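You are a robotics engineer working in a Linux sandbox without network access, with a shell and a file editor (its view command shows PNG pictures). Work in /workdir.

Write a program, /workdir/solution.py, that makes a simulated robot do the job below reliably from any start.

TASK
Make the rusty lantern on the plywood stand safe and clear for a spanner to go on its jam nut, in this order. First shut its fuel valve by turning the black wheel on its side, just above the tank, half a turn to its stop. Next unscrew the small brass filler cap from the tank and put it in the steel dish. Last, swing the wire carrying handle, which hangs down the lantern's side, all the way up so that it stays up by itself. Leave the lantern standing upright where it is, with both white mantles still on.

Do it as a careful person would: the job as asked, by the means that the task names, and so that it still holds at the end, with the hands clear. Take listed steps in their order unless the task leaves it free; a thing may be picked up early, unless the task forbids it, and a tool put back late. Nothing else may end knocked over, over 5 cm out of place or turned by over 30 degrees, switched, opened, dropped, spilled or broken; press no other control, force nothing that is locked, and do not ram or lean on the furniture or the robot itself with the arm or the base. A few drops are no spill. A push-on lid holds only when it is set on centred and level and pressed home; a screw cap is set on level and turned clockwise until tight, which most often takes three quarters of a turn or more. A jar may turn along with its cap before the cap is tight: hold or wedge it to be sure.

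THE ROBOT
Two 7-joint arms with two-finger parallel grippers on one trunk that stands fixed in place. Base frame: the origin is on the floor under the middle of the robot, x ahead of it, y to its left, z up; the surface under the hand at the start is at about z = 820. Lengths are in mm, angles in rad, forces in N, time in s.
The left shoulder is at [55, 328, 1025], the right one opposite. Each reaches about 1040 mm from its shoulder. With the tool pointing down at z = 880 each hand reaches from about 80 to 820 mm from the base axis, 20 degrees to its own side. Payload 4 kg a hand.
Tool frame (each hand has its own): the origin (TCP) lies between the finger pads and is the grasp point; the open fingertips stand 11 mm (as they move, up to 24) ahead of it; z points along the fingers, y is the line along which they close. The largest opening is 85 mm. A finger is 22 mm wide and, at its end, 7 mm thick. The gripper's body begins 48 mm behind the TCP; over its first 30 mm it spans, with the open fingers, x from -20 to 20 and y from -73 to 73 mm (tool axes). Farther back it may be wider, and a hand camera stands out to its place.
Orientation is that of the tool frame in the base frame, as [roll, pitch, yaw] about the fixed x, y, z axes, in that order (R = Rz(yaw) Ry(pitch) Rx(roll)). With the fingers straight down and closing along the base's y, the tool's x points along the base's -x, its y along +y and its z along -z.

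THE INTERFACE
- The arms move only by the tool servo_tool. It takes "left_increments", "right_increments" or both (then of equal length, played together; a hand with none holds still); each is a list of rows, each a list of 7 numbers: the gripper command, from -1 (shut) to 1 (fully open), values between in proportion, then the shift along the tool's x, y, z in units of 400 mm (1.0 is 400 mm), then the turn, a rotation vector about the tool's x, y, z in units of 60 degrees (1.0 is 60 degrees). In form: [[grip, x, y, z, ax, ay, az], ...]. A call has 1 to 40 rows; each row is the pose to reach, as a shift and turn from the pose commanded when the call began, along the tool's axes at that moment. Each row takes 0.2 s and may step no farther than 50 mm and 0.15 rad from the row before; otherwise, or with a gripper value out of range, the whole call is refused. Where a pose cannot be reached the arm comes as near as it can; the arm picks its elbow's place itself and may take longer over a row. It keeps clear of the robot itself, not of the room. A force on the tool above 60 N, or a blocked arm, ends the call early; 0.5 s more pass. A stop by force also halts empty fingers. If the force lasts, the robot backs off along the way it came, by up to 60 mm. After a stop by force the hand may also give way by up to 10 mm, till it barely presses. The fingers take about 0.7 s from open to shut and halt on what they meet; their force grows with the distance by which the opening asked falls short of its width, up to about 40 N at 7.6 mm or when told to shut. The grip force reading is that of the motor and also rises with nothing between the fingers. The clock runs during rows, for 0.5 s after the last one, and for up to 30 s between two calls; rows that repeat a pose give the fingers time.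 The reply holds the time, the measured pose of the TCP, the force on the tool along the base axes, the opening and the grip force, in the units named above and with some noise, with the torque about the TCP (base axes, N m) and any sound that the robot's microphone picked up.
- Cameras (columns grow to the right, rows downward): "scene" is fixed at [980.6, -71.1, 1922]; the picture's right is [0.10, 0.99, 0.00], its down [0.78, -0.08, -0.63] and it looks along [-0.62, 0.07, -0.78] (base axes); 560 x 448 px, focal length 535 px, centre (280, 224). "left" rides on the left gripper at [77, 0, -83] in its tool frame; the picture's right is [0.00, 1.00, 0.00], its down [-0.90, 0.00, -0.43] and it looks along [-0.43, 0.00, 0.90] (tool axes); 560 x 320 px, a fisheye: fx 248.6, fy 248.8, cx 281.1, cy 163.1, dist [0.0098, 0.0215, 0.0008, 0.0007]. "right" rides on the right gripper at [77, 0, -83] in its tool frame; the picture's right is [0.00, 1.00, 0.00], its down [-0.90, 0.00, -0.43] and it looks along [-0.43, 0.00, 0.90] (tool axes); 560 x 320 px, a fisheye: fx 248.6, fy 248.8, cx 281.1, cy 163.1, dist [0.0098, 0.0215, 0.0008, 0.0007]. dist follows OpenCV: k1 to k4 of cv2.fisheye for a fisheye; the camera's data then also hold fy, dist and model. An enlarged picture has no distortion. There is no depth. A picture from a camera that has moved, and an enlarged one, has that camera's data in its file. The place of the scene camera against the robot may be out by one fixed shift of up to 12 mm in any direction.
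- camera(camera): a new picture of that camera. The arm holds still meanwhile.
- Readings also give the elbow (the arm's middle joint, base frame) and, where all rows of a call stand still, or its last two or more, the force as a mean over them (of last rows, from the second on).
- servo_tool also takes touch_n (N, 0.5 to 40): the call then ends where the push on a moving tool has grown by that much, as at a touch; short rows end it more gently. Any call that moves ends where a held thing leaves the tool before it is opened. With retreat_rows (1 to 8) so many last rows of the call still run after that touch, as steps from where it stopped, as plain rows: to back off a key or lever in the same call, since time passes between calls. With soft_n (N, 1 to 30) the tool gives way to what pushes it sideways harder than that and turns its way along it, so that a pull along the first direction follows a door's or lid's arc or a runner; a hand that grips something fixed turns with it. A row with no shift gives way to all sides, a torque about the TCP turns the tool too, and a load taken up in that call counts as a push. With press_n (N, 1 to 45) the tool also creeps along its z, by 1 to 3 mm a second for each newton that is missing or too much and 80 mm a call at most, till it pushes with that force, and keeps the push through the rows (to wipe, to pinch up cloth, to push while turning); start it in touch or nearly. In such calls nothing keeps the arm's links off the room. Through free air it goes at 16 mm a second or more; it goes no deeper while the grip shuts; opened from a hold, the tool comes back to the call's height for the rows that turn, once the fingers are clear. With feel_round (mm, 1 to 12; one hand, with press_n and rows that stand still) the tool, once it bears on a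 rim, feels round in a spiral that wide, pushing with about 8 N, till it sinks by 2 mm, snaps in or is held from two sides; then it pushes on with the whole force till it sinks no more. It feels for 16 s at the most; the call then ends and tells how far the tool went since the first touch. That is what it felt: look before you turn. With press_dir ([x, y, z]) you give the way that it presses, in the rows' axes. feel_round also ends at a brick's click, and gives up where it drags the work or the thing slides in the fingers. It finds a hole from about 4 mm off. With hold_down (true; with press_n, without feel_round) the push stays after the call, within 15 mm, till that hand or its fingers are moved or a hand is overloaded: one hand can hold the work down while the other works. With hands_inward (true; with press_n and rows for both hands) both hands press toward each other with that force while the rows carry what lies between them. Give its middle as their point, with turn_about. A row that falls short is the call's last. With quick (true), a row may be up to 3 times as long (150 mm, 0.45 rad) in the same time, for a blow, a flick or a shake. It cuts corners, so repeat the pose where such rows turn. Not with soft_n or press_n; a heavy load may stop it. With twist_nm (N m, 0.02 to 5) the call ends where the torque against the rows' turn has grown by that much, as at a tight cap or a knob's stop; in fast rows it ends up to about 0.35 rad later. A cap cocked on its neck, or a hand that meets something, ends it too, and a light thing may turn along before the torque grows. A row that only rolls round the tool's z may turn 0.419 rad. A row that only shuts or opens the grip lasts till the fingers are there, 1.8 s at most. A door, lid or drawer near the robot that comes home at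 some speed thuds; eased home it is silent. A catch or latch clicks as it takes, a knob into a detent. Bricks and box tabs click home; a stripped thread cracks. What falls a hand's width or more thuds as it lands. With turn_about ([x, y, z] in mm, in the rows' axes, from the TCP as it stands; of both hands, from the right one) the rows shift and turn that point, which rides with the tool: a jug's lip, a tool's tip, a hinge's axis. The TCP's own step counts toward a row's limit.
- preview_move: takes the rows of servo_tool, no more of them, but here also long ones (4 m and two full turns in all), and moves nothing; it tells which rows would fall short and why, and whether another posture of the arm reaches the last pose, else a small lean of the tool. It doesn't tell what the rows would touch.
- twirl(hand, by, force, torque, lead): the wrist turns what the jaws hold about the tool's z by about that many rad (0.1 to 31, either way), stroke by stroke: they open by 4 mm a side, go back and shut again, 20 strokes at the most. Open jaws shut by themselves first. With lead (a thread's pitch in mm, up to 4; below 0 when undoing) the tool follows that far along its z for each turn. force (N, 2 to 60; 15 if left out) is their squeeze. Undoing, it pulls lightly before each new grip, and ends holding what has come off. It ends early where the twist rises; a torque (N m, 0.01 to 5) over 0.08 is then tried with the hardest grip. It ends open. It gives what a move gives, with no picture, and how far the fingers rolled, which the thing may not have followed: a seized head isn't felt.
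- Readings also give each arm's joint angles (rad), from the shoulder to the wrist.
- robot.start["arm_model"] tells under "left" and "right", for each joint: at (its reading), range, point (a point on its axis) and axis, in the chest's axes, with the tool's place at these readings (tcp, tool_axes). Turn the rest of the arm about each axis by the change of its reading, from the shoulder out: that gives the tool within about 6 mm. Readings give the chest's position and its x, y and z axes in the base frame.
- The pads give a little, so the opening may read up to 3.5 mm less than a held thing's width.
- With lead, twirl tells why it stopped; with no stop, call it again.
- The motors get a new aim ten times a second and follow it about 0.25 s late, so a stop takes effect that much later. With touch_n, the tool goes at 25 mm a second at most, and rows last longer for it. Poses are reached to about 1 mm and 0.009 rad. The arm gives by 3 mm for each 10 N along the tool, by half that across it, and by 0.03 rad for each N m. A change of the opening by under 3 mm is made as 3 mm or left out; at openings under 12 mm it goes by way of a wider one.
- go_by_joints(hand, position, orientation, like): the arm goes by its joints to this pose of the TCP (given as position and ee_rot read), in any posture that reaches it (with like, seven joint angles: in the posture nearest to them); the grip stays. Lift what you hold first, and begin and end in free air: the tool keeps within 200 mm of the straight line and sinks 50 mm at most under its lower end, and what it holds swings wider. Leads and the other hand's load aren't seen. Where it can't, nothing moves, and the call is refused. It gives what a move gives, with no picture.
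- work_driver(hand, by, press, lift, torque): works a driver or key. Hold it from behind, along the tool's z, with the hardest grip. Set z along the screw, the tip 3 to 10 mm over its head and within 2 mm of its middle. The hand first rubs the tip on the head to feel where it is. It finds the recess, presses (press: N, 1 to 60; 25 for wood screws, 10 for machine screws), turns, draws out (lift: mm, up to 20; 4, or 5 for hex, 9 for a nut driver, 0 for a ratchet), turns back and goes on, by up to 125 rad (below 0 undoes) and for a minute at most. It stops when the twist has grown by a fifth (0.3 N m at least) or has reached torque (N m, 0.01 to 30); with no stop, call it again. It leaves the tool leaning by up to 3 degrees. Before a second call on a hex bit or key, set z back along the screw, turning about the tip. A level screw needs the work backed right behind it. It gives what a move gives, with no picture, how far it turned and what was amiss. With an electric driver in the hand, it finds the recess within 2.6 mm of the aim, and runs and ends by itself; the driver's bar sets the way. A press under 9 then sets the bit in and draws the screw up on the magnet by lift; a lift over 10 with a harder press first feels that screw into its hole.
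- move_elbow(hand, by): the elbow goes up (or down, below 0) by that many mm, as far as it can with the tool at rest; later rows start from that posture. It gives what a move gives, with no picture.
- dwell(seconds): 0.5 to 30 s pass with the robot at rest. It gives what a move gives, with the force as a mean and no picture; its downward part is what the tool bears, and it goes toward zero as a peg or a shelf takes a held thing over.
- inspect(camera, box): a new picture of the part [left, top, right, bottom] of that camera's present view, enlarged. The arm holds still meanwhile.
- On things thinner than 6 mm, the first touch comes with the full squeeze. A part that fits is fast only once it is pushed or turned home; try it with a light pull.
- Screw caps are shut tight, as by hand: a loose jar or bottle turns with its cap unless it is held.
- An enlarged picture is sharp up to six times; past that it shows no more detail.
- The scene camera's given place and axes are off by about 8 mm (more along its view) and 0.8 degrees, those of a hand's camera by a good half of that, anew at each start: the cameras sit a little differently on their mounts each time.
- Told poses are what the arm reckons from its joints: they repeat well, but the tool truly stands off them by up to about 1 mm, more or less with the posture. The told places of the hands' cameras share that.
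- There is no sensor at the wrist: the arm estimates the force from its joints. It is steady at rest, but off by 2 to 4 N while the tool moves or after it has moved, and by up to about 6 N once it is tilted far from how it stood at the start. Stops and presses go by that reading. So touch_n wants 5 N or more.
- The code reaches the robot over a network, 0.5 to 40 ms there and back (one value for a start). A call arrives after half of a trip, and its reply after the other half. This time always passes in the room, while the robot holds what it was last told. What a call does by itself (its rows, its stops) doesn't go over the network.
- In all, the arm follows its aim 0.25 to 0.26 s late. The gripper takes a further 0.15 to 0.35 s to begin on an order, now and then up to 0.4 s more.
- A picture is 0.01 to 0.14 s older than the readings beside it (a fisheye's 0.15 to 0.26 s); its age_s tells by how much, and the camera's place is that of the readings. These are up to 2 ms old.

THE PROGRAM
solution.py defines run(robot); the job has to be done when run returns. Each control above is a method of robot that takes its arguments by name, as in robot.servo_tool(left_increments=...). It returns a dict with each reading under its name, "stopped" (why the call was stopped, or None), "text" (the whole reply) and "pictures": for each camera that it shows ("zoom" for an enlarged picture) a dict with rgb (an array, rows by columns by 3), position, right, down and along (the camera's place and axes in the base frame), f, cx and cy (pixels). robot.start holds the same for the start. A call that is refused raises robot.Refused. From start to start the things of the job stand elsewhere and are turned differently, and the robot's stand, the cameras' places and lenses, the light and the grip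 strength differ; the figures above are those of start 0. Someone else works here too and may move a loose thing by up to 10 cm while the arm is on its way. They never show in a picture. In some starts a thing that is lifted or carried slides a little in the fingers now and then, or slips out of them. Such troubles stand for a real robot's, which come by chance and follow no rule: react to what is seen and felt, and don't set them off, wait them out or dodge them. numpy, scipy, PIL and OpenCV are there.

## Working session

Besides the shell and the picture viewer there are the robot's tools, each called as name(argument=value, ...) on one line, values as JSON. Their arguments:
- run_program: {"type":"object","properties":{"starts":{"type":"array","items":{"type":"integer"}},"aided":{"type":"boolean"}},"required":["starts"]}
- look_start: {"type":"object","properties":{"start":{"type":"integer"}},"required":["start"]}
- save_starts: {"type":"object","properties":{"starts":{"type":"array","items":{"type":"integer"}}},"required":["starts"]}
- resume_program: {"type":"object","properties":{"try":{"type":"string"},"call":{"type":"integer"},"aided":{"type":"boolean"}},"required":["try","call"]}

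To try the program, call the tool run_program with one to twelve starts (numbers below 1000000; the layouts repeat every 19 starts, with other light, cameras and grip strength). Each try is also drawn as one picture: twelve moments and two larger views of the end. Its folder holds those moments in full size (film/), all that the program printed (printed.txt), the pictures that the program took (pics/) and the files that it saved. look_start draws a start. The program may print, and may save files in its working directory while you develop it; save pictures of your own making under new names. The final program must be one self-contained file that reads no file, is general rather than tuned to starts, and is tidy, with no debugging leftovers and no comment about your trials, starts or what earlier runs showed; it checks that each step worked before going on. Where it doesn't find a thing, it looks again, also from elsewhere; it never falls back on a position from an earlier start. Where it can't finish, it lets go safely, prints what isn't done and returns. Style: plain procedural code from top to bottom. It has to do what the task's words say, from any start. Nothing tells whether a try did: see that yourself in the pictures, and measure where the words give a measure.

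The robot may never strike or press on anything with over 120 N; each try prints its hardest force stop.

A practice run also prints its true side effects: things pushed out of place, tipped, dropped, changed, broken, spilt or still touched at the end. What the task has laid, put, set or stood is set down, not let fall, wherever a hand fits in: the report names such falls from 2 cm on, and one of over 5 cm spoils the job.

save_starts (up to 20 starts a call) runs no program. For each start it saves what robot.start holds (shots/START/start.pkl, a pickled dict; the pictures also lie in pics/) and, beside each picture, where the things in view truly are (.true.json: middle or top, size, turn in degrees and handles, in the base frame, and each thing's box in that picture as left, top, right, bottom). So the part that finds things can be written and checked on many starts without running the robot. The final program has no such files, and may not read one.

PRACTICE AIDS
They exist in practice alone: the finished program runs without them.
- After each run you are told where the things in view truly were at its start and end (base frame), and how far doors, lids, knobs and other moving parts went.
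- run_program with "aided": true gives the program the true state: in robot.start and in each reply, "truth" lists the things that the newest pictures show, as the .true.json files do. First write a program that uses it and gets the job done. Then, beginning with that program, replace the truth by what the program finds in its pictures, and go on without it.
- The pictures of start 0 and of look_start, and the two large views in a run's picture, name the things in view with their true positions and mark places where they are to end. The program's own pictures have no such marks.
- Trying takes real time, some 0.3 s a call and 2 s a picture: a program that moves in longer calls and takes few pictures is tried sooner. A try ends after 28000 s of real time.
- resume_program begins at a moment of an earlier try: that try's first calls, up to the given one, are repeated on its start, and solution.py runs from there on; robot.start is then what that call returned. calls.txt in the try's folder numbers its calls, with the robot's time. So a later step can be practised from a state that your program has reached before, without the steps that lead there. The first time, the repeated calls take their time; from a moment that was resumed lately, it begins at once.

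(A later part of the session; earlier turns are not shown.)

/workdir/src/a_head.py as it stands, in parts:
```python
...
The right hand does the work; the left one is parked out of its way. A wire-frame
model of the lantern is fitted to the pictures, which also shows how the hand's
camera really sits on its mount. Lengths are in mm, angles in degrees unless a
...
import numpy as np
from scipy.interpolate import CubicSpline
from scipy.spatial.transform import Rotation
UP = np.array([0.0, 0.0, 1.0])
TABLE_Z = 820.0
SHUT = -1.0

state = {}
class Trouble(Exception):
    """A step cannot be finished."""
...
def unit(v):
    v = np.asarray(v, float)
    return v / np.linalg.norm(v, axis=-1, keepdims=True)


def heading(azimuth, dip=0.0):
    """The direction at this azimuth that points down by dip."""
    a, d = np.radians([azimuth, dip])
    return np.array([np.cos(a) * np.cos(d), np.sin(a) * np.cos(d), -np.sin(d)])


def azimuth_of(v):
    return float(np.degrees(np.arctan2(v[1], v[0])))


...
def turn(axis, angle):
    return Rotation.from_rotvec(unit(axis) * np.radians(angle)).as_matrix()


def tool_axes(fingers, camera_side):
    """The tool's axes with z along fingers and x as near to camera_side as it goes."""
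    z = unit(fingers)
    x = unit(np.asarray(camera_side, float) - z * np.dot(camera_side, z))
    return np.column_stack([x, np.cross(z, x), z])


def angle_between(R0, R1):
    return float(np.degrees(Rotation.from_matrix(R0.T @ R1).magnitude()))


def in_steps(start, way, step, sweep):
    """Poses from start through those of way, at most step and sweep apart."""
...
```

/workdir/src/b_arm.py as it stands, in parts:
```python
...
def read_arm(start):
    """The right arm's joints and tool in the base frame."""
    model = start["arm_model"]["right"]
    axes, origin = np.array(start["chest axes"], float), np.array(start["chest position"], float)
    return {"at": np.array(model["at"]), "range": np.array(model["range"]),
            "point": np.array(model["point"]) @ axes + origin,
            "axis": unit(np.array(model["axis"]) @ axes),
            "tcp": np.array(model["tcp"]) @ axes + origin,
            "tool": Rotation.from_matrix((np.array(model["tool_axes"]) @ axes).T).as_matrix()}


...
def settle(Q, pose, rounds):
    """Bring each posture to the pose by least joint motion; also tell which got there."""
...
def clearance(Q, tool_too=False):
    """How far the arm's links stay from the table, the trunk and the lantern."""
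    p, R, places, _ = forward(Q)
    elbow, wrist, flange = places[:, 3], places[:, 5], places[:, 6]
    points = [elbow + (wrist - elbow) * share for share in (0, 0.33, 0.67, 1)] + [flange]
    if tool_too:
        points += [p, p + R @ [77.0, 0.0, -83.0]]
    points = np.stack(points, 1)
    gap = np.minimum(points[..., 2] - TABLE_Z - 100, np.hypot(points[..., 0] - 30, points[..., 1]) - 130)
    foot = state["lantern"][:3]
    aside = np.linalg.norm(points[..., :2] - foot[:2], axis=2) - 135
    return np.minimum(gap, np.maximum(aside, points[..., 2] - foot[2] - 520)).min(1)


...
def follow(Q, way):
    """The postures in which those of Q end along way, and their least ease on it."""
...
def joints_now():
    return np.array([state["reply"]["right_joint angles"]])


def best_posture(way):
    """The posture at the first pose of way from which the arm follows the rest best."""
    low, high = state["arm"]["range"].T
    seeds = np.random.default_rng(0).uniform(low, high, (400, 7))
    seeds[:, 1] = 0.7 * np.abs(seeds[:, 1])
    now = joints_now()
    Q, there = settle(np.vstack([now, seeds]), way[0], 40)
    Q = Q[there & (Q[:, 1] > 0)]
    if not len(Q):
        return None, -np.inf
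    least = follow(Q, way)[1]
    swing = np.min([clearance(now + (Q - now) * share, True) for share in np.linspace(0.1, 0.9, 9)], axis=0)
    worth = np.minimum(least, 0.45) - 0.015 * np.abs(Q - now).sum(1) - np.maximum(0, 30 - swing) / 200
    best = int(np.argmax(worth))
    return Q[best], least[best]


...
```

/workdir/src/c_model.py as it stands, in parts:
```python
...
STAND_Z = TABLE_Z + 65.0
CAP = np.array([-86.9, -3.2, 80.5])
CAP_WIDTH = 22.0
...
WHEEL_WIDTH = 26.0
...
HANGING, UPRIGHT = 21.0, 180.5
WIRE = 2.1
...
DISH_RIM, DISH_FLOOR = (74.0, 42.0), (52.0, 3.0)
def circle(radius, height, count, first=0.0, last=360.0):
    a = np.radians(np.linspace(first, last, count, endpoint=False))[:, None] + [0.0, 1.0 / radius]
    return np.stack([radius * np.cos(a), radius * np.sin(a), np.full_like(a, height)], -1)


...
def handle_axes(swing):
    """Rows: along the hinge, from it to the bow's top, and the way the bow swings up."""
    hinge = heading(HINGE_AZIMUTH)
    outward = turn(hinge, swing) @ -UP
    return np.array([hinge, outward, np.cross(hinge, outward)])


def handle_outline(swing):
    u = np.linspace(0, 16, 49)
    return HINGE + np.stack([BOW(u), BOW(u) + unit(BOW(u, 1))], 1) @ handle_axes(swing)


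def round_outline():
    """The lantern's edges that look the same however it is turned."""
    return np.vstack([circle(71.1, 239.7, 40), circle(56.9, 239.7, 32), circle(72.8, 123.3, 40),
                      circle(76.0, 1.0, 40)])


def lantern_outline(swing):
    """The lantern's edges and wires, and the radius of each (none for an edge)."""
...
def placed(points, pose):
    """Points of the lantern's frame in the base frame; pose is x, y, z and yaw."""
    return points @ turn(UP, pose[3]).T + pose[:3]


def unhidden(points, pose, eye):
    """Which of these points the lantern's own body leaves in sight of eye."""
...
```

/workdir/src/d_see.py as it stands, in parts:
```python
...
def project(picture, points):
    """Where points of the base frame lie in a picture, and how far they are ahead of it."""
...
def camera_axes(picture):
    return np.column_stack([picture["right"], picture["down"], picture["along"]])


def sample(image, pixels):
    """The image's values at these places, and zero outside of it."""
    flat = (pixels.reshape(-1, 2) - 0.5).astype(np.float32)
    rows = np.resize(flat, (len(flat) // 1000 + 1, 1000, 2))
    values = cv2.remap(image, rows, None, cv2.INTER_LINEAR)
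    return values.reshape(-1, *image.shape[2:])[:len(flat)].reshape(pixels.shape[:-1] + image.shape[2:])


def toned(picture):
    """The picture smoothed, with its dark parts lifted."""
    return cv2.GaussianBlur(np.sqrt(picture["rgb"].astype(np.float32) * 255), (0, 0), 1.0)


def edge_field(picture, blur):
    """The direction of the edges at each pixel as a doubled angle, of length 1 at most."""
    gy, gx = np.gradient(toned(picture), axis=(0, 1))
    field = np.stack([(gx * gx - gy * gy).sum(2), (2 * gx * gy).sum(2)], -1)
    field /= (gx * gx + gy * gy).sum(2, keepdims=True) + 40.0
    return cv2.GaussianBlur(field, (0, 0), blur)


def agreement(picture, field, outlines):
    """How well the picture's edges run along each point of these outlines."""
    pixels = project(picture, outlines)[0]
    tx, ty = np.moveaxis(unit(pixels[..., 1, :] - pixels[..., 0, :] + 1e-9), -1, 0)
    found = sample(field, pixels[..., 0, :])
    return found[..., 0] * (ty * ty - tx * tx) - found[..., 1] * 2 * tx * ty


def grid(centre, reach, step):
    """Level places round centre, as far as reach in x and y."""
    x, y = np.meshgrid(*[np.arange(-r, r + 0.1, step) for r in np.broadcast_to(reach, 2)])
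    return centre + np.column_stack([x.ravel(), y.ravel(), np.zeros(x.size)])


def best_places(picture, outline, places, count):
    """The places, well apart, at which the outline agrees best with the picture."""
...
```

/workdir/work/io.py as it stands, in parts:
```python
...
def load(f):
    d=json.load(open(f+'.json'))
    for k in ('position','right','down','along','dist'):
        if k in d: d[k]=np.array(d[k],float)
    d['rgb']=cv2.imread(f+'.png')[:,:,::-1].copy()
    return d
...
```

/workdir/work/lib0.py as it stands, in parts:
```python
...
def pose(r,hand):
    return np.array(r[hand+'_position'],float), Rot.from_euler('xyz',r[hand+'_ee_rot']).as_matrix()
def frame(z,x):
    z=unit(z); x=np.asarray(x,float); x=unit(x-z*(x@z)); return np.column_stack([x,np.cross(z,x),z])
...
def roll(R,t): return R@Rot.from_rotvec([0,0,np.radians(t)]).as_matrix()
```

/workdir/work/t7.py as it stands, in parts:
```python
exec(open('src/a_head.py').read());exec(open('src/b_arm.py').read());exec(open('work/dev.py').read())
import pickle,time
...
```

View /workdir/work/m.png

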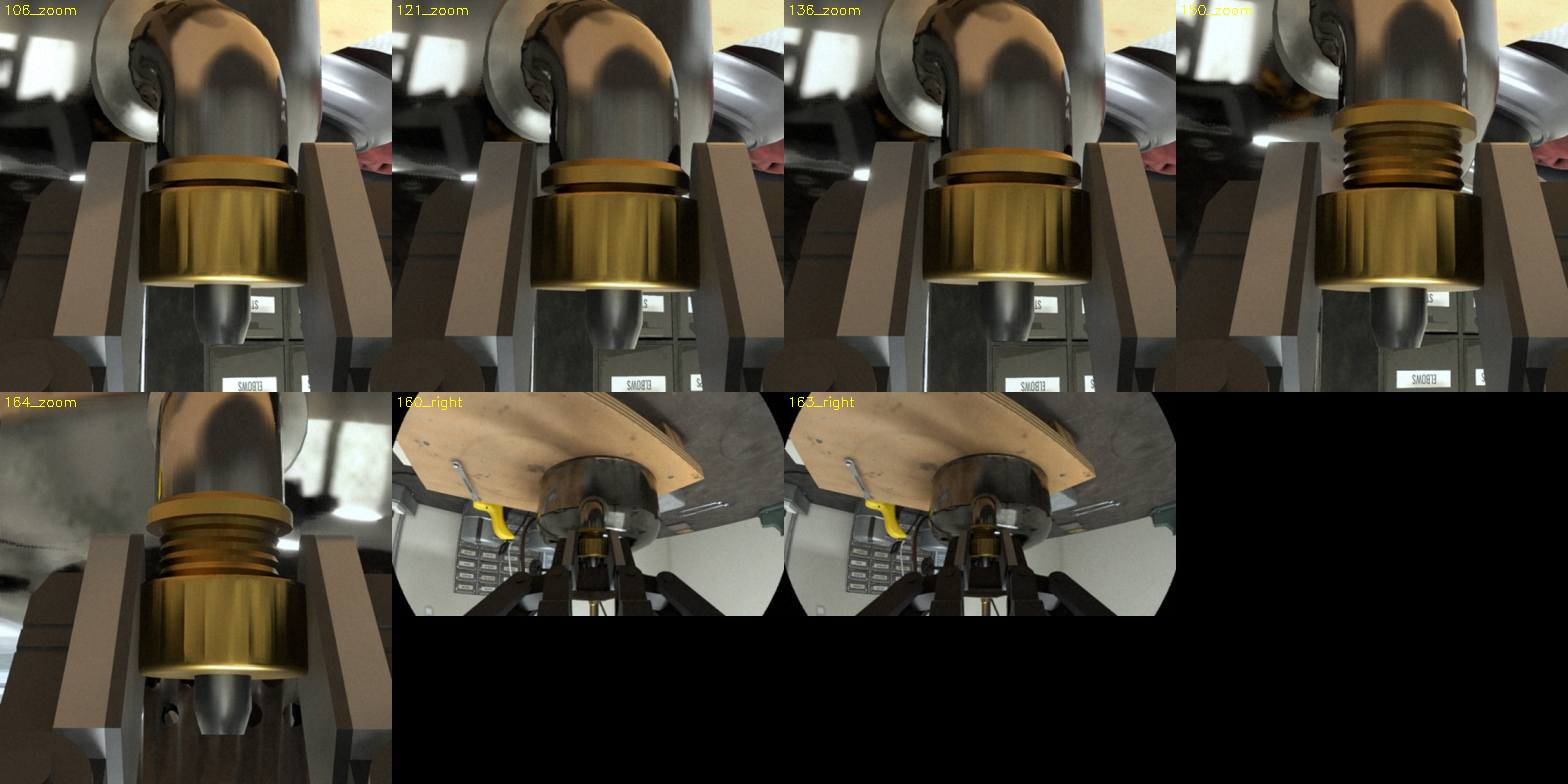

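```bash
cd /workdir; python3 - <<'EOF'
s=open('src/b_arm.py').read()
head=s[:s.index('def best_posture')]
new='''def good_postures(way):
    """Postures at the first pose of way, each with its least ease on the rest, the best first."""
    low, high = state["arm"]["range"].T
    seeds = np.random.default_rng(0).uniform(low, high, (400, 7))
    seeds[:, 1] = 0.7 * np.abs(seeds[:, 1])
    now = joints_now()
    Q, there = settle(np.vstack([now, seeds]), way[0], 40)
    Q = Q[there & (Q[:, 1] > 0)]
    if not len(Q):
        return []
    least = follow(Q, way)[1]
    swing = np.min([clearance(now + (Q - now) * share, True) for share in np.linspace(0.1, 0.9, 9)], axis=0)
    worth = np.minimum(least, 0.45) - 0.015 * np.abs(Q - now).sum(1) - np.maximum(0, 30 - swing) / 200
    return [(worth[k], Q[k]) for k in np.argsort(-worth)[:3] if least[k] > 0.05]


# ---------------------------------------------------------------- moving

def act(tool, **arguments):
    state["reply"] = getattr(state["robot"], tool)(**arguments)
    return state["reply"]


def here(hand="right"):
    reply = state["reply"]
    return (np.array(reply[hand + "_position"], float),
            Rotation.from_euler("xyz", reply[hand + "_ee_rot"]).as_matrix())


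def shifted(pose, shift):
    return pose[0] + shift, pose[1]


def drawn_back(pose, distance):
    return shifted(pose, -distance * pose[1][:, 2])


def opening():
    return state["reply"]["right_opening"]


def attempt(way, step=40.0, sweep=7.0, hand="right", **options):
    """Move through these poses; tell why that ended early, or None."""
    poses = in_steps(here(hand), way, step, sweep)
    command = state["jaws"] / 42.5 - 1.0 if hand == "right" else 1.0
    for first in range(0, len(poses), 40):
        (p0, R0), part = here(hand), poses[first:first + 40]
        rows = [[command, *(R0.T @ (p - p0) / 400).tolist(),
                 *(Rotation.from_matrix(R0.T @ R).as_rotvec() * 3 / np.pi).tolist()] for p, R in part]
        reply = act("servo_tool", **{hand + "_increments": rows}, **options)
        p, R = here(hand)
        if reply["stopped"]:
            return reply["stopped"]
        if np.linalg.norm(p - part[-1][0]) > 10 or angle_between(R, part[-1][1]) > 4:
            return "the arm fell short"
    return None


def move(way, **options):
    why = attempt(way, **options)
    if why:
        raise Trouble("a move ended early: " + why)


def move_exactly(way, **options):
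    """Move, and then take out what the arm lags behind."""
    move(way, **options)
    if np.linalg.norm(here()[0] - way[-1][0]) > 0.5:
        move(way[-1:])


def set_jaws(width):
    """Bring the jaws to this opening; 0 shuts them on whatever lies between."""
    state["jaws"] = float(width)
    act("servo_tool", right_increments=[[width / 42.5 - 1.0] + [0.0] * 6] * 2)


def change_posture(ways):
    """Go by the joints to the start of that one of the ways which the arm follows best."""
    choices = [(worth, posture, way) for way in ways for worth, posture in good_postures(way)]
    for _, posture, way in sorted(choices, key=lambda choice: -choice[0]):
        p, R = way[0]
        try:
            reply = act("go_by_joints", hand="right", position=p.tolist(), like=posture.tolist(),
                        orientation=Rotation.from_matrix(R).as_euler("xyz").tolist())
        except state["robot"].Refused:
            continue
        if reply["stopped"]:
            raise Trouble("a change of posture ended early: " + reply["stopped"])
        return way
    raise Trouble("the arm cannot reach")
'''
open('src/b_arm.py','w').write(head+new)
s=open('src/a_head.py').read().replace("SHUT = -1.0\n","")
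open('src/a_head.py','w').write(s)
EOF
cat > src/e_find.py <<'EOF'


def corrected(picture, mount):
    """The picture with its camera shifted and turned by mount, in the camera's own axes."""
    axes = camera_axes(picture)
    right, down, along = (axes @ Rotation.from_rotvec(np.radians(mount[3:])).as_matrix()).T
    return dict(picture, position=picture["position"] + axes @ mount[:3], right=right, down=down, along=along)


def enlarged(camera, points):
    """A new, enlarged picture of the part of the camera's view that holds these points."""
    act("dwell", seconds=0.5)
    whole = state["robot"].camera(camera=camera)["pictures"][camera]
    size = np.array(whole["rgb"].shape[1::-1])
    pixels = np.clip(project(whole, points.reshape(-1, 3))[0], 0, size)
    side = int(np.clip(np.ptp(pixels, axis=0).max() + 20, 90, size.min()))
    left, top = np.clip((pixels.min(0) + pixels.max(0) - side) / 2, 0, size - side).astype(int).tolist()
    return state["robot"].inspect(camera=camera, box=[left, top, left + side, top + side])["pictures"]["zoom"]


def past_fingers(picture, points):
    """Which of these points the hand's camera sees clear of the hand's own fingers."""
    lens = np.array([[0.0, 1.0, 0.0], [-0.902, 0.0, -0.431], [-0.431, 0.0, 0.902]])
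    ray = (points - picture["position"]) @ camera_axes(picture) @ lens
    _, y, z = (CAMERA_PLACE + ray * (66.0 / np.maximum(-ray[:, :1], 1e-3))).T
    return (z > 30) | (np.abs(y) > state["jaws"] / 2 + 16 + (30 - z))


# ---------------------------------------------------------------- finding the lantern
# The belief holds the lantern's x, y, z and yaw, then the shift and turn of the hand's
# camera on its mount; doubt is their covariance. Every look improves both.

MOUNT_DOUBT = [4.0, 4.0, 4.0, 0.45, 0.45, 0.45]
SHAKE = [0.4, 0.4, 0.4, 0.08, 0.08, 0.08]


def in_sight(picture, points, pose):
    pixels, depth = project(picture, points)
    inside = (pixels > 8).all(1) & (pixels < np.array(picture["rgb"].shape[1::-1]) - 8).all(1)
    return inside & (depth > 40) & unhidden(points, pose, picture["position"]) & past_fingers(picture, points)


def nearest_edges(picture, image, outline, radii, doubt):
    """For each point of the outline: the edge or wire's middle near it, and how far off that is (mm)."""
    pixels, depth = project(picture, outline)
    scale = (picture["f"] / np.maximum(depth[:, :1], 1.0))[..., None]
    along = unit(pixels[:, 1] - pixels[:, 0] + 1e-9)[:, None]
    across = along[..., ::-1] * [-1.0, 1.0]
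    offsets = np.linspace(-3, 3, 49)
    line = pixels[:, :1] + across * scale * doubt * offsets[:, None]
    sides = []
    for side in (-1, 1):
        at = line + side * across * scale * radii[:, None, None]
        rise = sum(sample(image, at + k * along + across) - sample(image, at + k * along - across)
                   for k in (-2, 0, 2))
        sides.append(np.linalg.norm(rise, axis=2) / 3)
    strength = np.sqrt(sides[0] * sides[1])
    peak = (strength >= np.roll(strength, -1, 1)) & (strength > np.roll(strength, 1, 1)) & (np.abs(offsets) < 3)
    worth = peak * (strength > 8) * strength / (strength + 15) * np.exp(-offsets ** 2 / 4)
    best, each = worth.argmax(1), np.arange(len(outline))
    return line[each, best], across[:, 0] / scale[:, 0], worth[each, best] > 0


def fit_view(picture, guess, doubt, swing):
    """Fit the lantern to a hand's picture; give the share of it that is seen, the belief and its doubt."""
    outline, radii = lantern_outline(swing)
    image, prior = toned(picture), np.r_[guess, np.zeros(6)]
    firmness = np.linalg.inv(block_diag(doubt, np.diag(np.square(SHAKE))))
    x = prior.copy()
    for blur in (4.0, 3.0, 2.0, 1.5, 1.0, 0.7, 0.5):
        view, edges = corrected(picture, x[4:10] + x[10:]), placed(outline, x[:4])
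        target, across, found = nearest_edges(view, image, edges, radii, blur)
        seen = in_sight(view, edges[:, 0], x[:4])
        misses = np.array([((project(corrected(picture, y[4:10] + y[10:]), placed(outline[:, 0], y[:4]))[0]
                             - target) * across).sum(1)[seen & found] for y in x + 0.01 * np.eye(17, 16, -1)])
        miss, J, change = misses[0], (misses[1:] - misses[0]).T / 0.01, np.zeros(16)
        for _ in range(5):
            weight = 1 / (1 + (2 * (miss + J @ change) / blur) ** 2)
            total = J.T @ (J * weight[:, None]) + firmness
            change = -np.linalg.solve(total, J.T @ (weight * miss) + firmness @ (x - prior))
        x = x + change
    view, edges = corrected(picture, x[4:10] + x[10:]), placed(outline, x[:4])
    share = agreement(view, edge_field(view, 1.5), edges + 0)[seen & (radii == 0)].sum() / max(60, (seen & (radii == 0)).sum())
    state["dbg"] = (share, (np.abs(miss + J @ change) < 0.6).sum() / max(80, seen.sum()), seen.sum())
    return state["dbg"][1], x[:10], np.linalg.inv(total)[:10, :10]


def likely_yaw(picture, place, swing):
    """The yaw at which the lantern's posts, wheel, cap and handle agree best with the picture."""
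    outline = lantern_outline(swing)[0][len(round_outline()):]
    field = edge_field(picture, 2.5 * picture["f"] / np.linalg.norm(place + HINGE / 2 - picture["position"]))
    yaws, scores = np.arange(-180.0, 180.0, 2.0), []
    for yaw in yaws:
        edges = placed(outline, np.r_[place, yaw])
        scores.append(agreement(picture, field, edges)[unhidden(edges[:, 0], place, picture["position"])].sum())
    return yaws[np.argmax(scores)]


def loosened(doubt, shift, yaw):
    """The doubt once the lantern may have slid and turned by about so much."""
    return doubt + np.diag(np.square([shift, shift, 0.0, yaw] + [0.0] * 6))


def believe(belief, doubt):
    state.update(belief=belief, doubt=doubt, lantern=belief[:4], mount=belief[4:])


def see_lantern(swing=HANGING):
    """Look at the lantern with the hand's camera and improve the belief; tell whether it was seen."""
    belief, doubt = state["belief"], state["doubt"]
    picture = enlarged("right", placed(lantern_outline(swing)[0], belief[:4]))
    share, *fitted = fit_view(picture, belief, doubt, swing)
    view = corrected(picture, state["mount"])
    for place, _ in best_places(view, round_outline(), grid(belief[:3], 130, 4), 2):
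        guess = np.r_[place, likely_yaw(view, place, swing), belief[4:]]
        other = fit_view(picture, guess, loosened(doubt, 20.0, 10.0), swing)
        if other[0] > share + 0.1:
            share, *fitted = other
    if share > 0.45:
        believe(*fitted)
    return share > 0.45


def spot_lantern():
    """Find the lantern roughly in the scene camera's view; tell whether it is there."""
    picture = state["robot"].camera(camera="scene")["pictures"]["scene"]
    places = grid(np.array([550.0, 0.0, STAND_Z]), (400, 600), 5)
    place, score = best_places(picture, round_outline(), places, 1)[0]
    if score < 0.22:
        return False
    picture = enlarged("scene", place + lantern_outline(HANGING)[0])
    place = best_places(picture, round_outline(), grid(place, 30, 2), 1)[0][0]
    believe(np.r_[place, likely_yaw(picture, place, HANGING), np.zeros(6)],
            np.diag(np.square([30.0, 30.0, 10.0, 10.0] + MOUNT_DOUBT)))
    return True
EOF
sed -i 's/^from scipy.interpolate import CubicSpline/from scipy.interpolate import CubicSpline\nfrom scipy.linalg import block_diag/; s/^TABLE_Z = 820.0/TABLE_Z = 820.0\nCAMERA_PLACE = np.array([77.0, 0.0, -83.0])/' src/a_head.py; sed -i 's/p + R @ \[77.0, 0.0, -83.0\]/p + R @ CAMERA_PLACE/' src/b_arm.py
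cat > src/f_task.py <<'EOF'


# ---------------------------------------------------------------- poses at the lantern

def at_lantern(point, axes):
    """A pose of the tool, given in the lantern's frame."""
    return placed(point, state["lantern"]), turn(UP, state["lantern"][3]) @ axes


def gates(camera_side):
    """Poses well clear of the lantern, facing it, at which the arm may change its posture."""
    foot = state["lantern"][:3]
    facing = azimuth_of(foot - state["arm"]["point"][1])
    return [(foot + 250 * UP - 330 * heading(facing + aside), tool_axes(heading(facing + aside, 52), camera_side))
            for aside in (15, 35)]


def wheel_pose(roll, back=0.0):
    inward = heading(WHEEL_AZIMUTH + 180)
    return at_lantern(WHEEL_FACE - inward * (17.0 + back), tool_axes(inward, UP) @ turn(UP, roll))


def cap_pose(azimuth, rise=0.0, back=0.0):
    fingers = heading(azimuth, 45)
    return at_lantern(CAP + rise * UP - fingers * (14.0 + back), tool_axes(fingers, -UP))


def handle_pose(swing, back=0.0):
    axes, fingers = handle_axes(swing), heading(HINGE_AZIMUTH + 3, 20)
    return at_lantern(HINGE + BOW(3.85) @ axes - fingers * (12.0 + back), tool_axes(fingers, -axes[1]))


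def arc(pose_at, first, last, step, **options):
    count = int(np.ceil(abs(last - first) / step)) + 1
    return [pose_at(angle, **options) for angle in np.linspace(first, last, count)]
EOF
cat > work/dev.py <<'EOF'


np.set_printoptions(precision=1,suppress=True,linewidth=200)
def show(tag=''):
    r=state['reply'];hand='right'
    print(tag,' t',r['time_s'],'stop',r['stopped'],'F',r[hand+'_ft_force'],'T',r[hand+'_ft_torque'],'op',r[hand+'_opening'],'gf',r[hand+'_grip_force'],'q',[round(v,2) for v in r[hand+'_joint angles']])
def tr(cam='right'):
    r=state['robot'].camera(camera=cam);o={}
    for t in r.get('truth',[]):
        if t['name'] in('fuel valve wheel','pressure lantern','filler cap','lantern bail'): o[t['name']]=(t['centre'],t.get('now',t.get('yaw')),t.get('tilt'))
    print('     ',' | '.join(f'{k.split()[-1]} {v}' for k,v in sorted(o.items())))
    return r
def begin(robot):
    warnings.simplefilter('ignore')
    state.update(robot=robot,reply=robot.start,arm=read_arm(robot.start),jaws=85.)
EOF
cat > work/t9.py <<'EOF'
for f in ('a_head','b_arm','c_model','d_see','e_find','f_task'): exec(open(f'src/{f}.py').read())
import pickle,time
st=pickle.load(open('shots/0/start.pkl','rb'))
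state.update(reply=st,arm=read_arm(st))
np.set_printoptions(precision=2,suppress=True,linewidth=200)
print(handle_axes(21), state['arm']['point'][:2])
for x,y in ((600,150),(600,200),(700,150),(700,200),(520,100),(780,250)):
    state['lantern']=np.array([x,y,885,0.])
    print(x,y,[g[0] for g in gates(UP)])
    for name,side,way in (('wheel',UP,[wheel_pose(0,110),wheel_pose(85,70)]+arc(wheel_pose,85,-95,45,back=70)+arc(wheel_pose,-95,100,45)+[wheel_pose(100,70),wheel_pose(0,200)]),
        ('cap',-UP,[cap_pose(10,0,100),cap_pose(-22,0,50)]+arc(cap_pose,-22,42,8)+[cap_pose(42,30,100)]),
        ('handle',UP,[handle_pose(HANGING,70)]+arc(handle_pose,HANGING,UPRIGHT,8)+[handle_pose(UPRIGHT,80)])):
        print('   ',name,[(round(float(r[0][0]),2),r[0][1]) if r else None for r in [good_postures([g]+way) for g in gates(side)]])
EOF
python3 work/t9.py
```

```text
[[ 0.89  0.45 -0.  ]
 [-0.16  0.32 -0.93]
 [-0.42  0.83  0.36]] [[  60.1 -329.8  896.7]
 [  55.  -328.  1025.1]]
600 150 [array([ 416.68, -124.39, 1135.  ]), array([ 521.58, -170.55, 1135.  ])]
    wheel [(-0.01, array([-1.6 ,  0.28, -2.04,  1.88, -0.14,  0.83,  0.66])), (0.29, array([-0.43,  0.3 , -0.5 ,  1.47,  2.62, -1.25, -1.72]))]
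    cap [(0.22, array([-0.91,  0.83, -2.18,  1.88, -2.26, -1.14, -0.36])), (0.25, array([-0.79,  0.97, -1.91,  1.46, -2.45, -1.31,  0.44]))]
    handle [(0.06, array([-0.85,  0.89, -2.22,  1.88, -2.19, -1.22,  2.72])), (0.02, array([-0.76,  1.03, -1.99,  1.46,  0.78,  1.37,  0.37]))]
600 200 [array([ 430.49,  -83.14, 1135.  ]), array([ 537.56, -124.04, 1135.  ])]
    wheel [(0.0, array([-1.31,  0.18, -1.77,  1.81, -0.26,  0.83,  0.74])), (0.29, array([-0.17,  0.34, -0.31,  1.39,  2.58, -1.26, -1.74]))]
    cap [(0.21, array([-0.91,  0.63, -1.96,  1.81, -2.5 , -0.93, -0.1 ])), (0.21, array([-0.67,  0.91, -1.77,  1.38, -2.53, -1.26,  0.52]))]
    handle [(0.1, array([-0.72,  0.85, -2.11,  1.82, -2.18, -1.17,  2.75])), None]
700 150 [array([ 494.76, -108.41, 1135.  ]), array([ 595.52, -163.02, 1135.  ])]
    wheel [(0.08, array([-0.33,  0.07, -0.59,  1.73,  2.68, -0.86, -2.27])), (0.14, array([ 0.07,  0.4 ,  0.15,  1.29,  2.42, -1.34, -1.7 ]))]
    cap [(0.3, array([-0.87,  0.62, -1.81,  1.72, -2.48, -0.92, -0.1 ])), (0.28, array([-0.66,  0.95, -1.75,  1.26, -2.45, -1.3 ,  0.49]))]
    handle [(0.08, array([-0.71,  0.88, -2.04,  1.72, -2.1 , -1.2 ,  2.74])), (0.1, array([-0.08,  0.4 , -0.07,  1.28,  2.52, -1.29, -1.76]))]
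700 200 [array([ 507.45,  -68.  , 1135.  ]), array([ 610.72, -117.69, 1135.  ])]
    wheel [(0.12, array([ 0.09,  0.12, -0.24,  1.66,  2.69, -0.86, -2.31])), (0.11, array([ 0.14,  0.46,  0.14,  1.19,  2.43, -1.34, -1.75]))]
    cap [(0.12, array([-0.72,  0.47, -1.52,  1.64, -2.76, -0.82,  0.15])), (0.09, array([-0.53,  0.86, -1.51,  1.16, -2.64, -1.25,  0.63]))]
    handle [(0.08, array([-0.59,  0.86, -1.94,  1.65, -2.1 , -1.17,  2.78])), None]
520 100 [array([ 343.31, -178.71, 1135.  ]), array([ 449.29, -222.34, 1135.  ])]
    wheel [(-0.04, array([ 2.34,  0.39,  2.77,  2.04,  2.34, -1.43, -1.57])), (0.18, array([-0.82,  0.17, -0.71,  1.64,  2.58, -1.34, -1.54]))]
    cap [None, None]
    handle [None, None]
780 250 [array([ 584.  ,  -15.49, 1135.  ]), array([ 686.62,  -66.51, 1135.  ])]
    wheel [None, None]
    cap [None, None]
    handle [(0.1, array([-0.17,  1.2 , -2.21,  1.38, -1.58, -1.63,  2.74])), None]
```

```bash
cd /workdir; python3 - <<'EOF'
s=open('src/c_model.py').read()
s=s.replace("outward = turn(hinge, swing) @ -UP\n    return np.array([hinge, outward, np.cross(hinge, outward)])","outward = turn(hinge, -swing) @ -UP\n    return np.array([hinge, outward, np.cross(outward, hinge)])")
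open('src/c_model.py','w').write(s)
EOF
cat > work/t9.py <<'EOF'
for f in ('a_head','b_arm','c_model','d_see','e_find','f_task'): exec(open(f'src/{f}.py').read())
import pickle,time
st=pickle.load(open('shots/0/start.pkl','rb'))
state.update(reply=st,arm=read_arm(st))
np.set_printoptions(precision=2,suppress=True,linewidth=200)
def best(way):
    low, high = state["arm"]["range"].T
    seeds = np.random.default_rng(0).uniform(low, high, (400, 7))
    seeds[:, 1] = 0.7 * np.abs(seeds[:, 1])
    Q, there = settle(seeds, way[0], 40)
    Q = Q[there & (Q[:, 1] > 0)]
    return max(-1,follow(Q,way)[1].max()) if len(Q) else -2
G=[(a,d) for d in (35,52) for a in (0,15,35,55)]
print(G)
for x,y in ((600,150),(600,200),(700,150),(700,200),(540,100),(750,250)):
    state['lantern']=np.array([x,y,885,0.]);foot=state['lantern'][:3];facing=azimuth_of(foot - state["arm"]["point"][1])
    print(x,y)
    for name,side,way in (('wheel ',UP,[wheel_pose(0,110),wheel_pose(85,70)]+arc(wheel_pose,85,-95,45,back=70)+arc(wheel_pose,-95,100,45)+[wheel_pose(100,70),wheel_pose(0,200)]),
        ('cap   ',-UP,[cap_pose(10,0,100),cap_pose(-22,0,50)]+arc(cap_pose,-22,42,8)+[cap_pose(42,30,100)]),
        ('handle',UP,[handle_pose(HANGING,70)]+arc(handle_pose,HANGING,UPRIGHT,8)+[handle_pose(UPRIGHT,80)])):
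        print('   ',name,np.array([best(way)]),np.array([best([(foot+250*UP-330*heading(facing+a),tool_axes(heading(facing+a,d),side))]+way) for a,d in G]))
EOF
python3 work/t9.py
```

```text
[(0, 35), (15, 35), (35, 35), (55, 35), (0, 52), (15, 52), (35, 52), (55, 52)]
600 150
    wheel  [0.59] [0.12 0.21 0.5  0.39 0.1  0.16 0.43 0.3 ]
    cap    [0.45] [0.26 0.35 0.37 0.37 0.34 0.38 0.42 0.3 ]
    handle [0.21] [0.16 0.16 0.19 0.21 0.21 0.2  0.18 0.18]
600 200
    wheel  [0.61] [0.07 0.23 0.55 0.36 0.08 0.09 0.48 0.24]
    cap    [0.42] [0.29 0.31 0.33 0.36 0.33 0.36 0.38 0.23]
    handle [0.26] [0.25 0.25 0.3  0.3  0.33 0.32 0.32 0.21]
700 150
    wheel  [0.31] [ 0.05  0.17  0.31  0.26  0.07  0.22  0.3  -2.  ]
    cap    [0.49] [ 0.37  0.38  0.43  0.29  0.45  0.49  0.49 -2.  ]
    handle [0.43] [ 0.35  0.38  0.42  0.23  0.33  0.4   0.4  -2.  ]
700 200
    wheel  [0.29] [ 0.05  0.23  0.29 -2.    0.09  0.26  0.29 -2.  ]
    cap    [0.28] [ 0.26  0.26  0.28 -2.    0.26  0.27  0.27 -2.  ]
    handle [0.42] [ 0.43  0.42  0.45 -2.    0.33  0.46  0.42 -2.  ]
540 100
    wheel  [0.69] [0.05 0.23 0.39 0.36 0.03 0.18 0.34 0.36]
    cap    [0.16] [-0.07  0.07  0.16  0.16  0.03  0.12  0.16  0.16]
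    handle [-2] [-1 -1 -1 -1 -1 -1 -1 -1]
750 250
    wheel  [-1] [-1 -1 -1 -2 -1 -1 -1 -2]
    cap    [-1] [-1 -1 -1 -2 -1 -1 -1 -2]
    handle [0.49] [ 0.48  0.48  0.47 -2.    0.4   0.49  0.43 -2.  ]
```

```bash
cd /workdir; python3 - <<'EOF'
s=open('src/e_find.py').read()
s=s.replace('''    return (z > 30) | (np.abs(y) > state["jaws"] / 2 + 16 + (30 - z))
''','''    half = opening() / 2
    return (z > 30) | (np.abs(y) > half + 46 - z) | ((np.abs(y) < half - 8) & (z > -15))
''')
s=s[:s.index('def spot_lantern')]+'''def spot_lantern(camera):
    """Find the lantern roughly, anywhere in this camera's view; tell whether it is there."""
    picture = state["robot"].camera(camera=camera)["pictures"][camera]
    places = grid(np.array([550.0, 0.0, STAND_Z]), (400, 600), 5)
    place, score = best_places(picture, round_outline(), places, 1)[0]
    if score < 0.22:
        return False
    picture = enlarged(camera, place + lantern_outline(HANGING)[0])
    place = best_places(picture, round_outline(), grid(place, 30, 2), 1)[0][0]
    believe(np.r_[place, likely_yaw(picture, place, HANGING), state["mount"]],
            np.diag(np.square([30.0, 30.0, 10.0, 10.0] + MOUNT_DOUBT)))
    return True


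def see_swing(swings):
    """The one of these swings at which the hand's camera sees the handle, or None."""
    outlines = placed(np.array([handle_outline(swing) for swing in swings]), state["lantern"])
    picture = corrected(enlarged("right", outlines[::4]), state["mount"])
    image, scores = toned(picture), []
    for outline in outlines:
        seen = in_sight(picture, outline[:, 0], state["lantern"])
        found = nearest_edges(picture, image, outline, np.full(len(outline), WIRE), 0.3)[2]
        scores.append((seen & found).sum() / max(12, seen.sum()))
    state["dbg"] = (np.array(scores).round(2))
    return swings[np.argmax(scores)] if max(scores) > 0.5 else None


# ---------------------------------------------------------------- finding the dish and the cap

def whiteness(picture, points):
    """How light and colourless the picture is at these points, from 0 to 1."""
    return sample(picture["rgb"].min(2), project(picture, points)[0]).mean(-1) / 255


def see_dish(camera, centre, reach):
    """The place of the dish within reach of centre as this camera sees it, or None."""
    act("dwell", seconds=0.5)
    picture = state["robot"].camera(camera=camera)["pictures"][camera]
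    if camera == "right":
        picture = corrected(picture, state["mount"])
    outline = np.vstack([circle(*DISH_RIM, 40), circle(*DISH_FLOOR, 30)])
    floor = np.vstack([circle(radius, DISH_FLOOR[1], 12)[:, 0] for radius in (15, 30, 42)])
    choices = best_places(picture, outline, grid(centre, reach, 5), 8)
    worth = [score * whiteness(picture, place + floor) for place, score in choices]
    state["dbg"] = [(c[0], round(c[1], 2), round(w, 2)) for c, w in zip(choices, worth)][:3]
    return choices[np.argmax(worth)][0] if max(worth) > 0.15 else None
'''
open('src/e_find.py','w').write(s)
s=open('src/f_task.py').read().replace("for aside in (15, 35)]","for aside in (35, 15)]")
s+='''

def look(swing=HANGING):
    """See the lantern from here or, failing that, from a little farther off."""
    for _ in range(3):
        if see_lantern(swing):
            return
        move([shifted(drawn_back(here(), 35), 20 * UP)])
    raise Trouble("the lantern is not to be seen")


def come_to_lantern(camera_side, way):
    """Take up a posture, at a gate, that suits the poses which way() gives."""
    for _ in range(3):
        planned = state["lantern"]
        change_posture([[gate] + way() for gate in gates(camera_side)])
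        look()
        if np.linalg.norm((state["lantern"] - planned)[:2]) < 50:
            return


def nudged():
    believe(state["belief"], loosened(state["doubt"], 10.0, 5.0))


# ---------------------------------------------------------------- the valve

FIRST_ROLL, LAST_ROLL = -95.0, 100.0


def wheel_way():
    return ([wheel_pose(0, 110)] + arc(wheel_pose, 85, FIRST_ROLL, 45, back=70)
            + arc(wheel_pose, FIRST_ROLL, LAST_ROLL, 45) + [wheel_pose(LAST_ROLL, 70), wheel_pose(0, 200)])


def roll_now():
    R = wheel_pose(0)[1].T @ here()[1]
    return azimuth_of(R[:, 0])


def shut_valve():
    come_to_lantern(UP, wheel_way)
    set_jaws(WHEEL_WIDTH + 12)
    for roll, back in ((0, 110), (85, 70)):
        move([wheel_pose(roll, back)])
        look()
    turned = 0.0
    for _ in range(4):
        move(arc(wheel_pose, roll_now(), FIRST_ROLL, 45, back=70))
        look()
        move_exactly([wheel_pose(FIRST_ROLL, 15)])
        move_exactly([wheel_pose(FIRST_ROLL)], step=5)
        set_jaws(0)
        show('wheel grip');tr()
        why = None
        if abs(opening() - WHEEL_WIDTH) < 3.5:
            slow = FIRST_ROLL + max(1.0, 160 - turned)
            why = (attempt(arc(wheel_pose, FIRST_ROLL, slow, 6), twist_nm=0.35)
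                   or attempt(arc(wheel_pose, slow, min(slow + 45, LAST_ROLL), 1.2), twist_nm=0.25))
            turned += roll_now() - FIRST_ROLL
            show('wheel %.1f' % turned);tr()
        set_jaws(WHEEL_WIDTH + 12)
        move([drawn_back(here(), 70)], step=15)
        nudged()
        if why and turned > 165:
            move([wheel_pose(0, 200)])
            return
    raise Trouble("the wheel did not come to its stop")


# ---------------------------------------------------------------- the cap

FIRST_AZIMUTH, LAST_AZIMUTH = -22.0, 42.0
THREAD_TURN, THREAD_RISE = 540.0, 3.0


def cap_way():
    return ([cap_pose(25, back=110), cap_pose(FIRST_AZIMUTH, back=60)]
            + arc(cap_pose, FIRST_AZIMUTH, LAST_AZIMUTH, 8) + [cap_pose(LAST_AZIMUTH, 40, 100)])


def holds_cap():
    return abs(opening() - CAP_WIDTH) < 4


def cap_comes_off(lift=7.0):
    """Lift the gripped cap a little; tell whether the neck under it stayed behind."""
    neck = placed(CAP - 11 * UP, state["lantern"])
    region = neck + 22 * np.array([UP, -UP])
    start, before = here(), enlarged("right", region)
    move([shifted(start, lift * UP)], step=2)
    after = enlarged("right", region + lift * UP)
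    (u, v), depth = project(corrected(before, state["mount"]), neck)
    half = int(5 * before["f"] / depth)
    patch = toned(before)[int(v) - half:int(v) + half, int(u) - 2 * half:int(u) + 2 * half]
    likeness = cv2.matchTemplate(toned(after), patch, cv2.TM_CCOEFF_NORMED)
    found = np.array(cv2.minMaxLoc(likeness)[3]) + [2 * half, half]
    stayed, came = project(corrected(after, state["mount"]), np.array([neck, neck + lift * UP]))[0]
    print('   off?', found, stayed, came, likeness.max())
    if np.linalg.norm(found - stayed) < np.linalg.norm(found - came) and holds_cap():
        return True
    move([start], step=2)
    return False


def unscrew_cap():
    come_to_lantern(-UP, cap_way)
    set_jaws(CAP_WIDTH + 13)
    move([cap_pose(25, back=110)])
    look()
    turned, sure = 0.0, False
    for stroke in range(18):
        rise = THREAD_RISE * min(1.0, turned / THREAD_TURN)
        if not sure or stroke in (1, 5):
            move([cap_pose(FIRST_AZIMUTH, rise, 60)])
            look()
        move_exactly([cap_pose(FIRST_AZIMUTH, rise)], step=10)
        set_jaws(0)
        sure = holds_cap()
        if sure:
            move(arc(cap_pose, FIRST_AZIMUTH, LAST_AZIMUTH, 4, rise=rise))
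            turned += LAST_AZIMUTH - FIRST_AZIMUTH
            show('stroke %d' % stroke)
            if stroke in (0, 4, 7, 8): tr()
            if turned > THREAD_TURN and cap_comes_off():
                move([shifted(here(), 12 * UP)], step=6)
                move([cap_pose(LAST_AZIMUTH, 40, 100)], step=20)
                nudged()
                return
        set_jaws(CAP_WIDTH + 13)
        nudged()
        if sure:
            move(arc(cap_pose, LAST_AZIMUTH, FIRST_AZIMUTH, 6, rise=rise))
    raise Trouble("the cap did not come off")


def over(place, height, azimuth):
    return place + height * UP, tool_axes(-UP, -heading(azimuth))


def put_cap_in_dish():
    dish = state["dish"]
    ways = [[here(), over(dish, 180, azimuth), over(dish, 30, azimuth)] for azimuth in range(-60, 91, 15)]
    eases = [follow(joints_now(), way)[1][0] for way in ways]
    print('   eases', np.round(eases, 2).tolist())
    azimuth = range(-60, 91, 15)[int(np.argmax(eases))]
    move([over(dish, 180, azimuth)], step=25)
    show('over dish')
    dish = see_dish("right", dish, 140)
    print('   dish', dish, state["dbg"])
    move([over(dish, 50, azimuth)], step=20)
    print(attempt([over(dish, 24, azimuth)], step=2, touch_n=6), here()[0] - dish)
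    show('down');tr()
    set_jaws(CAP_WIDTH + 18)
    move([over(dish, 180, azimuth)], step=20)
    enlarged("right", dish + circle(*DISH_RIM, 12));tr()
    move([over(dish, 300, azimuth)])


# ---------------------------------------------------------------- the handle

CAGE = 12.0


def handle_way():
    return [handle_pose(HANGING, 70)] + arc(handle_pose, HANGING, UPRIGHT, 8) + [handle_pose(UPRIGHT, 90)]


def raise_handle():
    come_to_lantern(UP, handle_way)
    set_jaws(24)
    move([handle_pose(HANGING, 70)])
    look()
    move_exactly([handle_pose(HANGING, 25)])
    move_exactly([handle_pose(HANGING)], step=8)
    set_jaws(CAGE)
    move(arc(handle_pose, HANGING, UPRIGHT - 10, 3))
    move_exactly(arc(handle_pose, UPRIGHT - 10, UPRIGHT + 1.5, 0.7))
    set_jaws(28)
    act("dwell", seconds=2)
    print('swing', see_swing(np.arange(172, 189, 0.5)), state["dbg"].tolist());tr()
    move([handle_pose(UPRIGHT, 90)], step=10)
    print('swing', see_swing(np.arange(172, 189, 0.5)), state["dbg"].tolist());tr()


def run(robot):
    warnings.filterwarnings("ignore", message="Gimbal lock")
    state.update(robot=robot, reply=robot.start, arm=read_arm(robot.start), mount=np.zeros(6),
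                 jaws=min(85.0, robot.start["right_opening"]))
    move([shifted(here("left"), [-120.0, 220.0, 20.0])], hand="left")
    move([shifted(here(), [0.0, -100.0, 80.0])])
    if not any(spot_lantern(camera) for camera in ("scene", "left", "right")):
        raise Trouble("no lantern")
    state["dish"] = see_dish("scene", np.array([550.0, 0.0, TABLE_Z]), (400, 700))
    print(state["lantern"], state["dish"], state["dbg"])
    shut_valve()
    unscrew_cap()
    put_cap_in_dish()
    raise_handle()
'''
open('src/f_task.py','w').write(s)
EOF
cat >> work/dev.py <<'EOF'
_see=see_lantern
def see_lantern(swing=HANGING):
    ok=_see(swing)
    print('   see',ok,state.get('share'),state['lantern'],'mount',state['mount'][:3],np.round(state['mount'][3:],2).tolist(),'sd',np.round(np.sqrt(np.diag(state['doubt']))[:4],1))
    return ok
EOF
sed -i 's/^    if share > 0.45:/    state["share"] = round(float(share), 2)\n    if share > 0.45:/' src/e_find.py
cat > work/build.sh <<'EOF'
cd /workdir; cat src/a_head.py src/b_arm.py src/c_model.py src/d_see.py src/e_find.py src/f_task.py $1 > solution.py
EOF
sh work/build.sh work/dev.py; python3 -c "exec(open('solution.py').read())"
```

```text
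(no output)
```

run_program(starts=[0], aided=true)

```text
start 0: the program crashed; ended at 171 s after 98 calls; force stops 0; side effects: none; picture: runs/016_start0/film.png
truly, at the start (base frame, mm): fuel valve wheel middle [604.0, 74.0, 989.0], turned to 180.0 degrees (shut 0.0, open 180.0); pressure lantern middle [590.0, 150.0, 1052.0], turned -90.0 degrees; parts dish top [300.0, -294.0, 834.0], turned 110.0 degrees; lantern bail middle [620.0, 108.0, 1003.0], turned to -0.0 degrees (shut 0.0, open 160.0); lantern mantle middle [601.0, 174.0, 1089.0], turned -90.0 degrees; filler cap middle [513.0, 147.0, 968.0], turned -90.0 degrees; looped generator tube middle [580.0, 146.0, 1069.0], turned -90.0 degrees; steel parts dish middle [300.0, -294.0, 841.0], turned 110.0 degrees; lantern mantle middle [601.0, 131.0, 1088.0], turned -90.0 degrees; generator jam nut middle [592.0, 144.0, 1023.0], turned to 0.0 degrees (shut 0.0, open 1440.0); pump plunger middle [480.0, -250.0, 830.0], slid to 0.0 (shut 0.0, open 90.0); lighter trigger middle [524.0, -259.0, 829.0], slid to -0.0 (shut 0.0, open 9.0); brass hand pump middle [480.0, -180.0, 830.0], turned 90.0 degrees; long gas lighter middle [536.0, -283.0, 829.0], turned -90.0 degrees; hard foam pad middle [630.0, 372.0, 840.0], turned -90.0 degrees; wire brush middle [400.0, -570.0, 840.0], turned -82.0 degrees
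truly, at the end (base frame, mm): fuel valve wheel middle [605.0, 74.0, 989.0], turned to 0.3 degrees (shut 0.0, open 180.0); pressure lantern middle [591.0, 150.0, 1052.0], turned -90.0 degrees; parts dish top [300.0, -294.0, 834.0], turned 110.0 degrees; lantern bail middle [621.0, 109.0, 1003.0], turned to -0.0 degrees (shut 0.0, open 160.0); filler cap middle [514.0, 147.0, 970.0], turned -130.0 degrees; generator jam nut middle [593.0, 144.0, 1023.0], turned to 0.0 degrees (shut 0.0, open 1440.0); looped generator tube middle [581.0, 146.0, 1069.0], turned -90.0 degrees; lantern mantle middle [602.0, 174.0, 1089.0], turned -90.0 degrees; lantern mantle middle [602.0, 131.0, 1088.0], turned -90.0 degrees; right mantle holder middle [602.0, 130.0, 1112.0], turned to 0.0 degrees (shut 0.0, open 8.0); plywood work stand middle [600.0, 131.0, 852.0], turned -84.0 degrees; hood nut middle [681.0, 278.0, 890.0], turned -90.0 degrees; five-sixteenths spanner middle [670.0, 54.0, 887.0], turned 18.0 degrees; hard foam pad middle [630.0, 372.0, 840.0], turned -90.0 degrees; stove knob middle [700.0, 329.0, 878.0], turned -69.0 degrees; cable tie tail middle [795.0, 165.0, 989.0], turned to -0.0 degrees (shut 0.0, open -80.0)
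truly, parts that move: fuel valve wheel turns from 0 (shut) to 180 (open) degrees: 180 at the start, 0.3 to 180 on the way, 0.3 at the end; lantern bail turns from 0 (shut) to 160 (open) degrees: -0 at the start, -0 to -0 on the way, -0 at the end; generator jam nut turns from 0 (shut) to 1440 (open) degrees: 0 at the start, 0 to 0 on the way, 0 at the end; pump plunger slides from 0 (shut) to 90 (open) mm: 0 at the start, 0 to 0 on the way, 0 at the end; lighter trigger slides from 0 (shut) to 9 (open) mm: -0 at the start, -0 to -0 on the way, -0 at the end; right mantle holder turns from 0 (shut) to 8 (open) degrees: -0 at the start, -0 to -0 on the way, 0 at the end; left mantle holder turns from 0 (shut) to 8 (open) degrees: 0 at the start, 0 to 0 on the way, 0 at the end; cable tie tail turns from 0 (shut) to -80 (open) degrees: -0 at the start, -0 to -0 on the way, -0 at the end
True 0.76 [597.3 146.1 884.8  -0.4] mount [-2.6 -1.4  3.7] [0.36, -0.18, -0.29] sd [1.  1.1 0.3 0.3]
   see True 0.66 [598.  148.1 884.7  -0.5] mount [-2.7 -1.5  3.8] [0.34, -0.19, -0.29] sd [0.7 0.6 0.3 0.2]
   see False 0.42 [598.  148.1 884.7  -0.5] mount [-2.7 -1.5  3.8] [0.34, -0.19, -0.29] sd [0.7 0.6 0.3 0.2]
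   see True 0.6 [598.3 148.1 884.8  -0.5] mount [-2.7 -1.7  4. ] [0.33, -0.21, -0.3] sd [0.5 0.5 0.3 0.2]
stroke 0  t 104.2 stop None F [1.4, 2.1, 0.8] T [-0.35, 0.21, 0.0] op 22.1 gf 39.7 q [0.35, 0.6, -0.76, 1.79, -1.61, -0.48, -1.43]
      cap ([512.0, 146.0, 969.0], -28.0, 0) | wheel ([604.0, 73.0, 989.0], 0.3, None) | bail ([619.0, 108.0, 1003.0], -0.0, None) | lantern ([589.0, 149.0, 1052.0], -90.0, 0)
   see False 0.41 [598.3 148.1 884.8  -0.5] mount [-2.7 -1.7  4. ] [0.33, -0.21, -0.3] sd [10.  10.   0.3  5. ]
   see True 0.56 [599.2 148.1 884.8  -0.6] mount [-2.7 -1.9  4.1] [0.33, -0.22, -0.3] sd [0.9 0.7 0.3 0.5]
stroke 1  t 123.9 stop None F [-0.9, 0.9, 0.4] T [-0.35, 0.04, -0.08] op 22.1 gf 40.0 q [0.35, 0.6, -0.76, 1.78, -1.63, -0.48, -1.41]
stroke 2  t 136.4 stop None F [1.4, 0.6, 0.8] T [-0.34, 0.33, 0.07] op 22.1 gf 39.7 q [0.35, 0.6, -0.75, 1.79, -1.62, -0.48, -1.42]
stroke 3  t 149.2 stop None F [1.4, 1.1, 1.5] T [-0.49, 0.28, 0.12] op 22.1 gf 40.3 q [0.35, 0.6, -0.76, 1.79, -1.61, -0.48, -1.42]
stroke 4  t 161.8 stop None F [2.0, 1.0, -0.1] T [-0.31, 0.25, 0.03] op 22.1 gf 39.6 q [0.36, 0.59, -0.74, 1.79, -1.64, -0.47, -1.4]
      cap ([515.0, 147.0, 971.0], -131.0, 0) | wheel ([606.0, 74.0, 990.0], 0.3, None) | bail ([622.0, 108.0, 1003.0], -0.0, None) | lantern ([592.0, 150.0, 1052.0], -90.0, 0)
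   see True 0.53 [612.3 175.4 884.8 -49.6] mount [-2.7 -1.9  4.1] [0.33, -0.22, -0.3] sd [1.1 0.8 0.3 0.4]
Traceback (most recent call last):
  File "solution.py", line 785, in run
    unscrew_cap()
    ~~~~~~~~~~~^^
  File "solution.py", line 705, in unscrew_cap
    move_exactly([cap_pose(FIRST_AZIMUTH, rise)], step=10)
    ~~~~~~~~~~~~^^^^^^^^^^^^^^^^^^^^^^^^^^^^^^^^^^^^^^^^^^
  File "solution.py", line 213, in move_exactly
    move(way, **options)
    ~~~~^^^^^^^^^^^^^^^^
  File "solution.py", line 208, in move
    raise Trouble("a move ended early: " + why)
<run_path>.Trouble: a move ended early: the arm fell short
```

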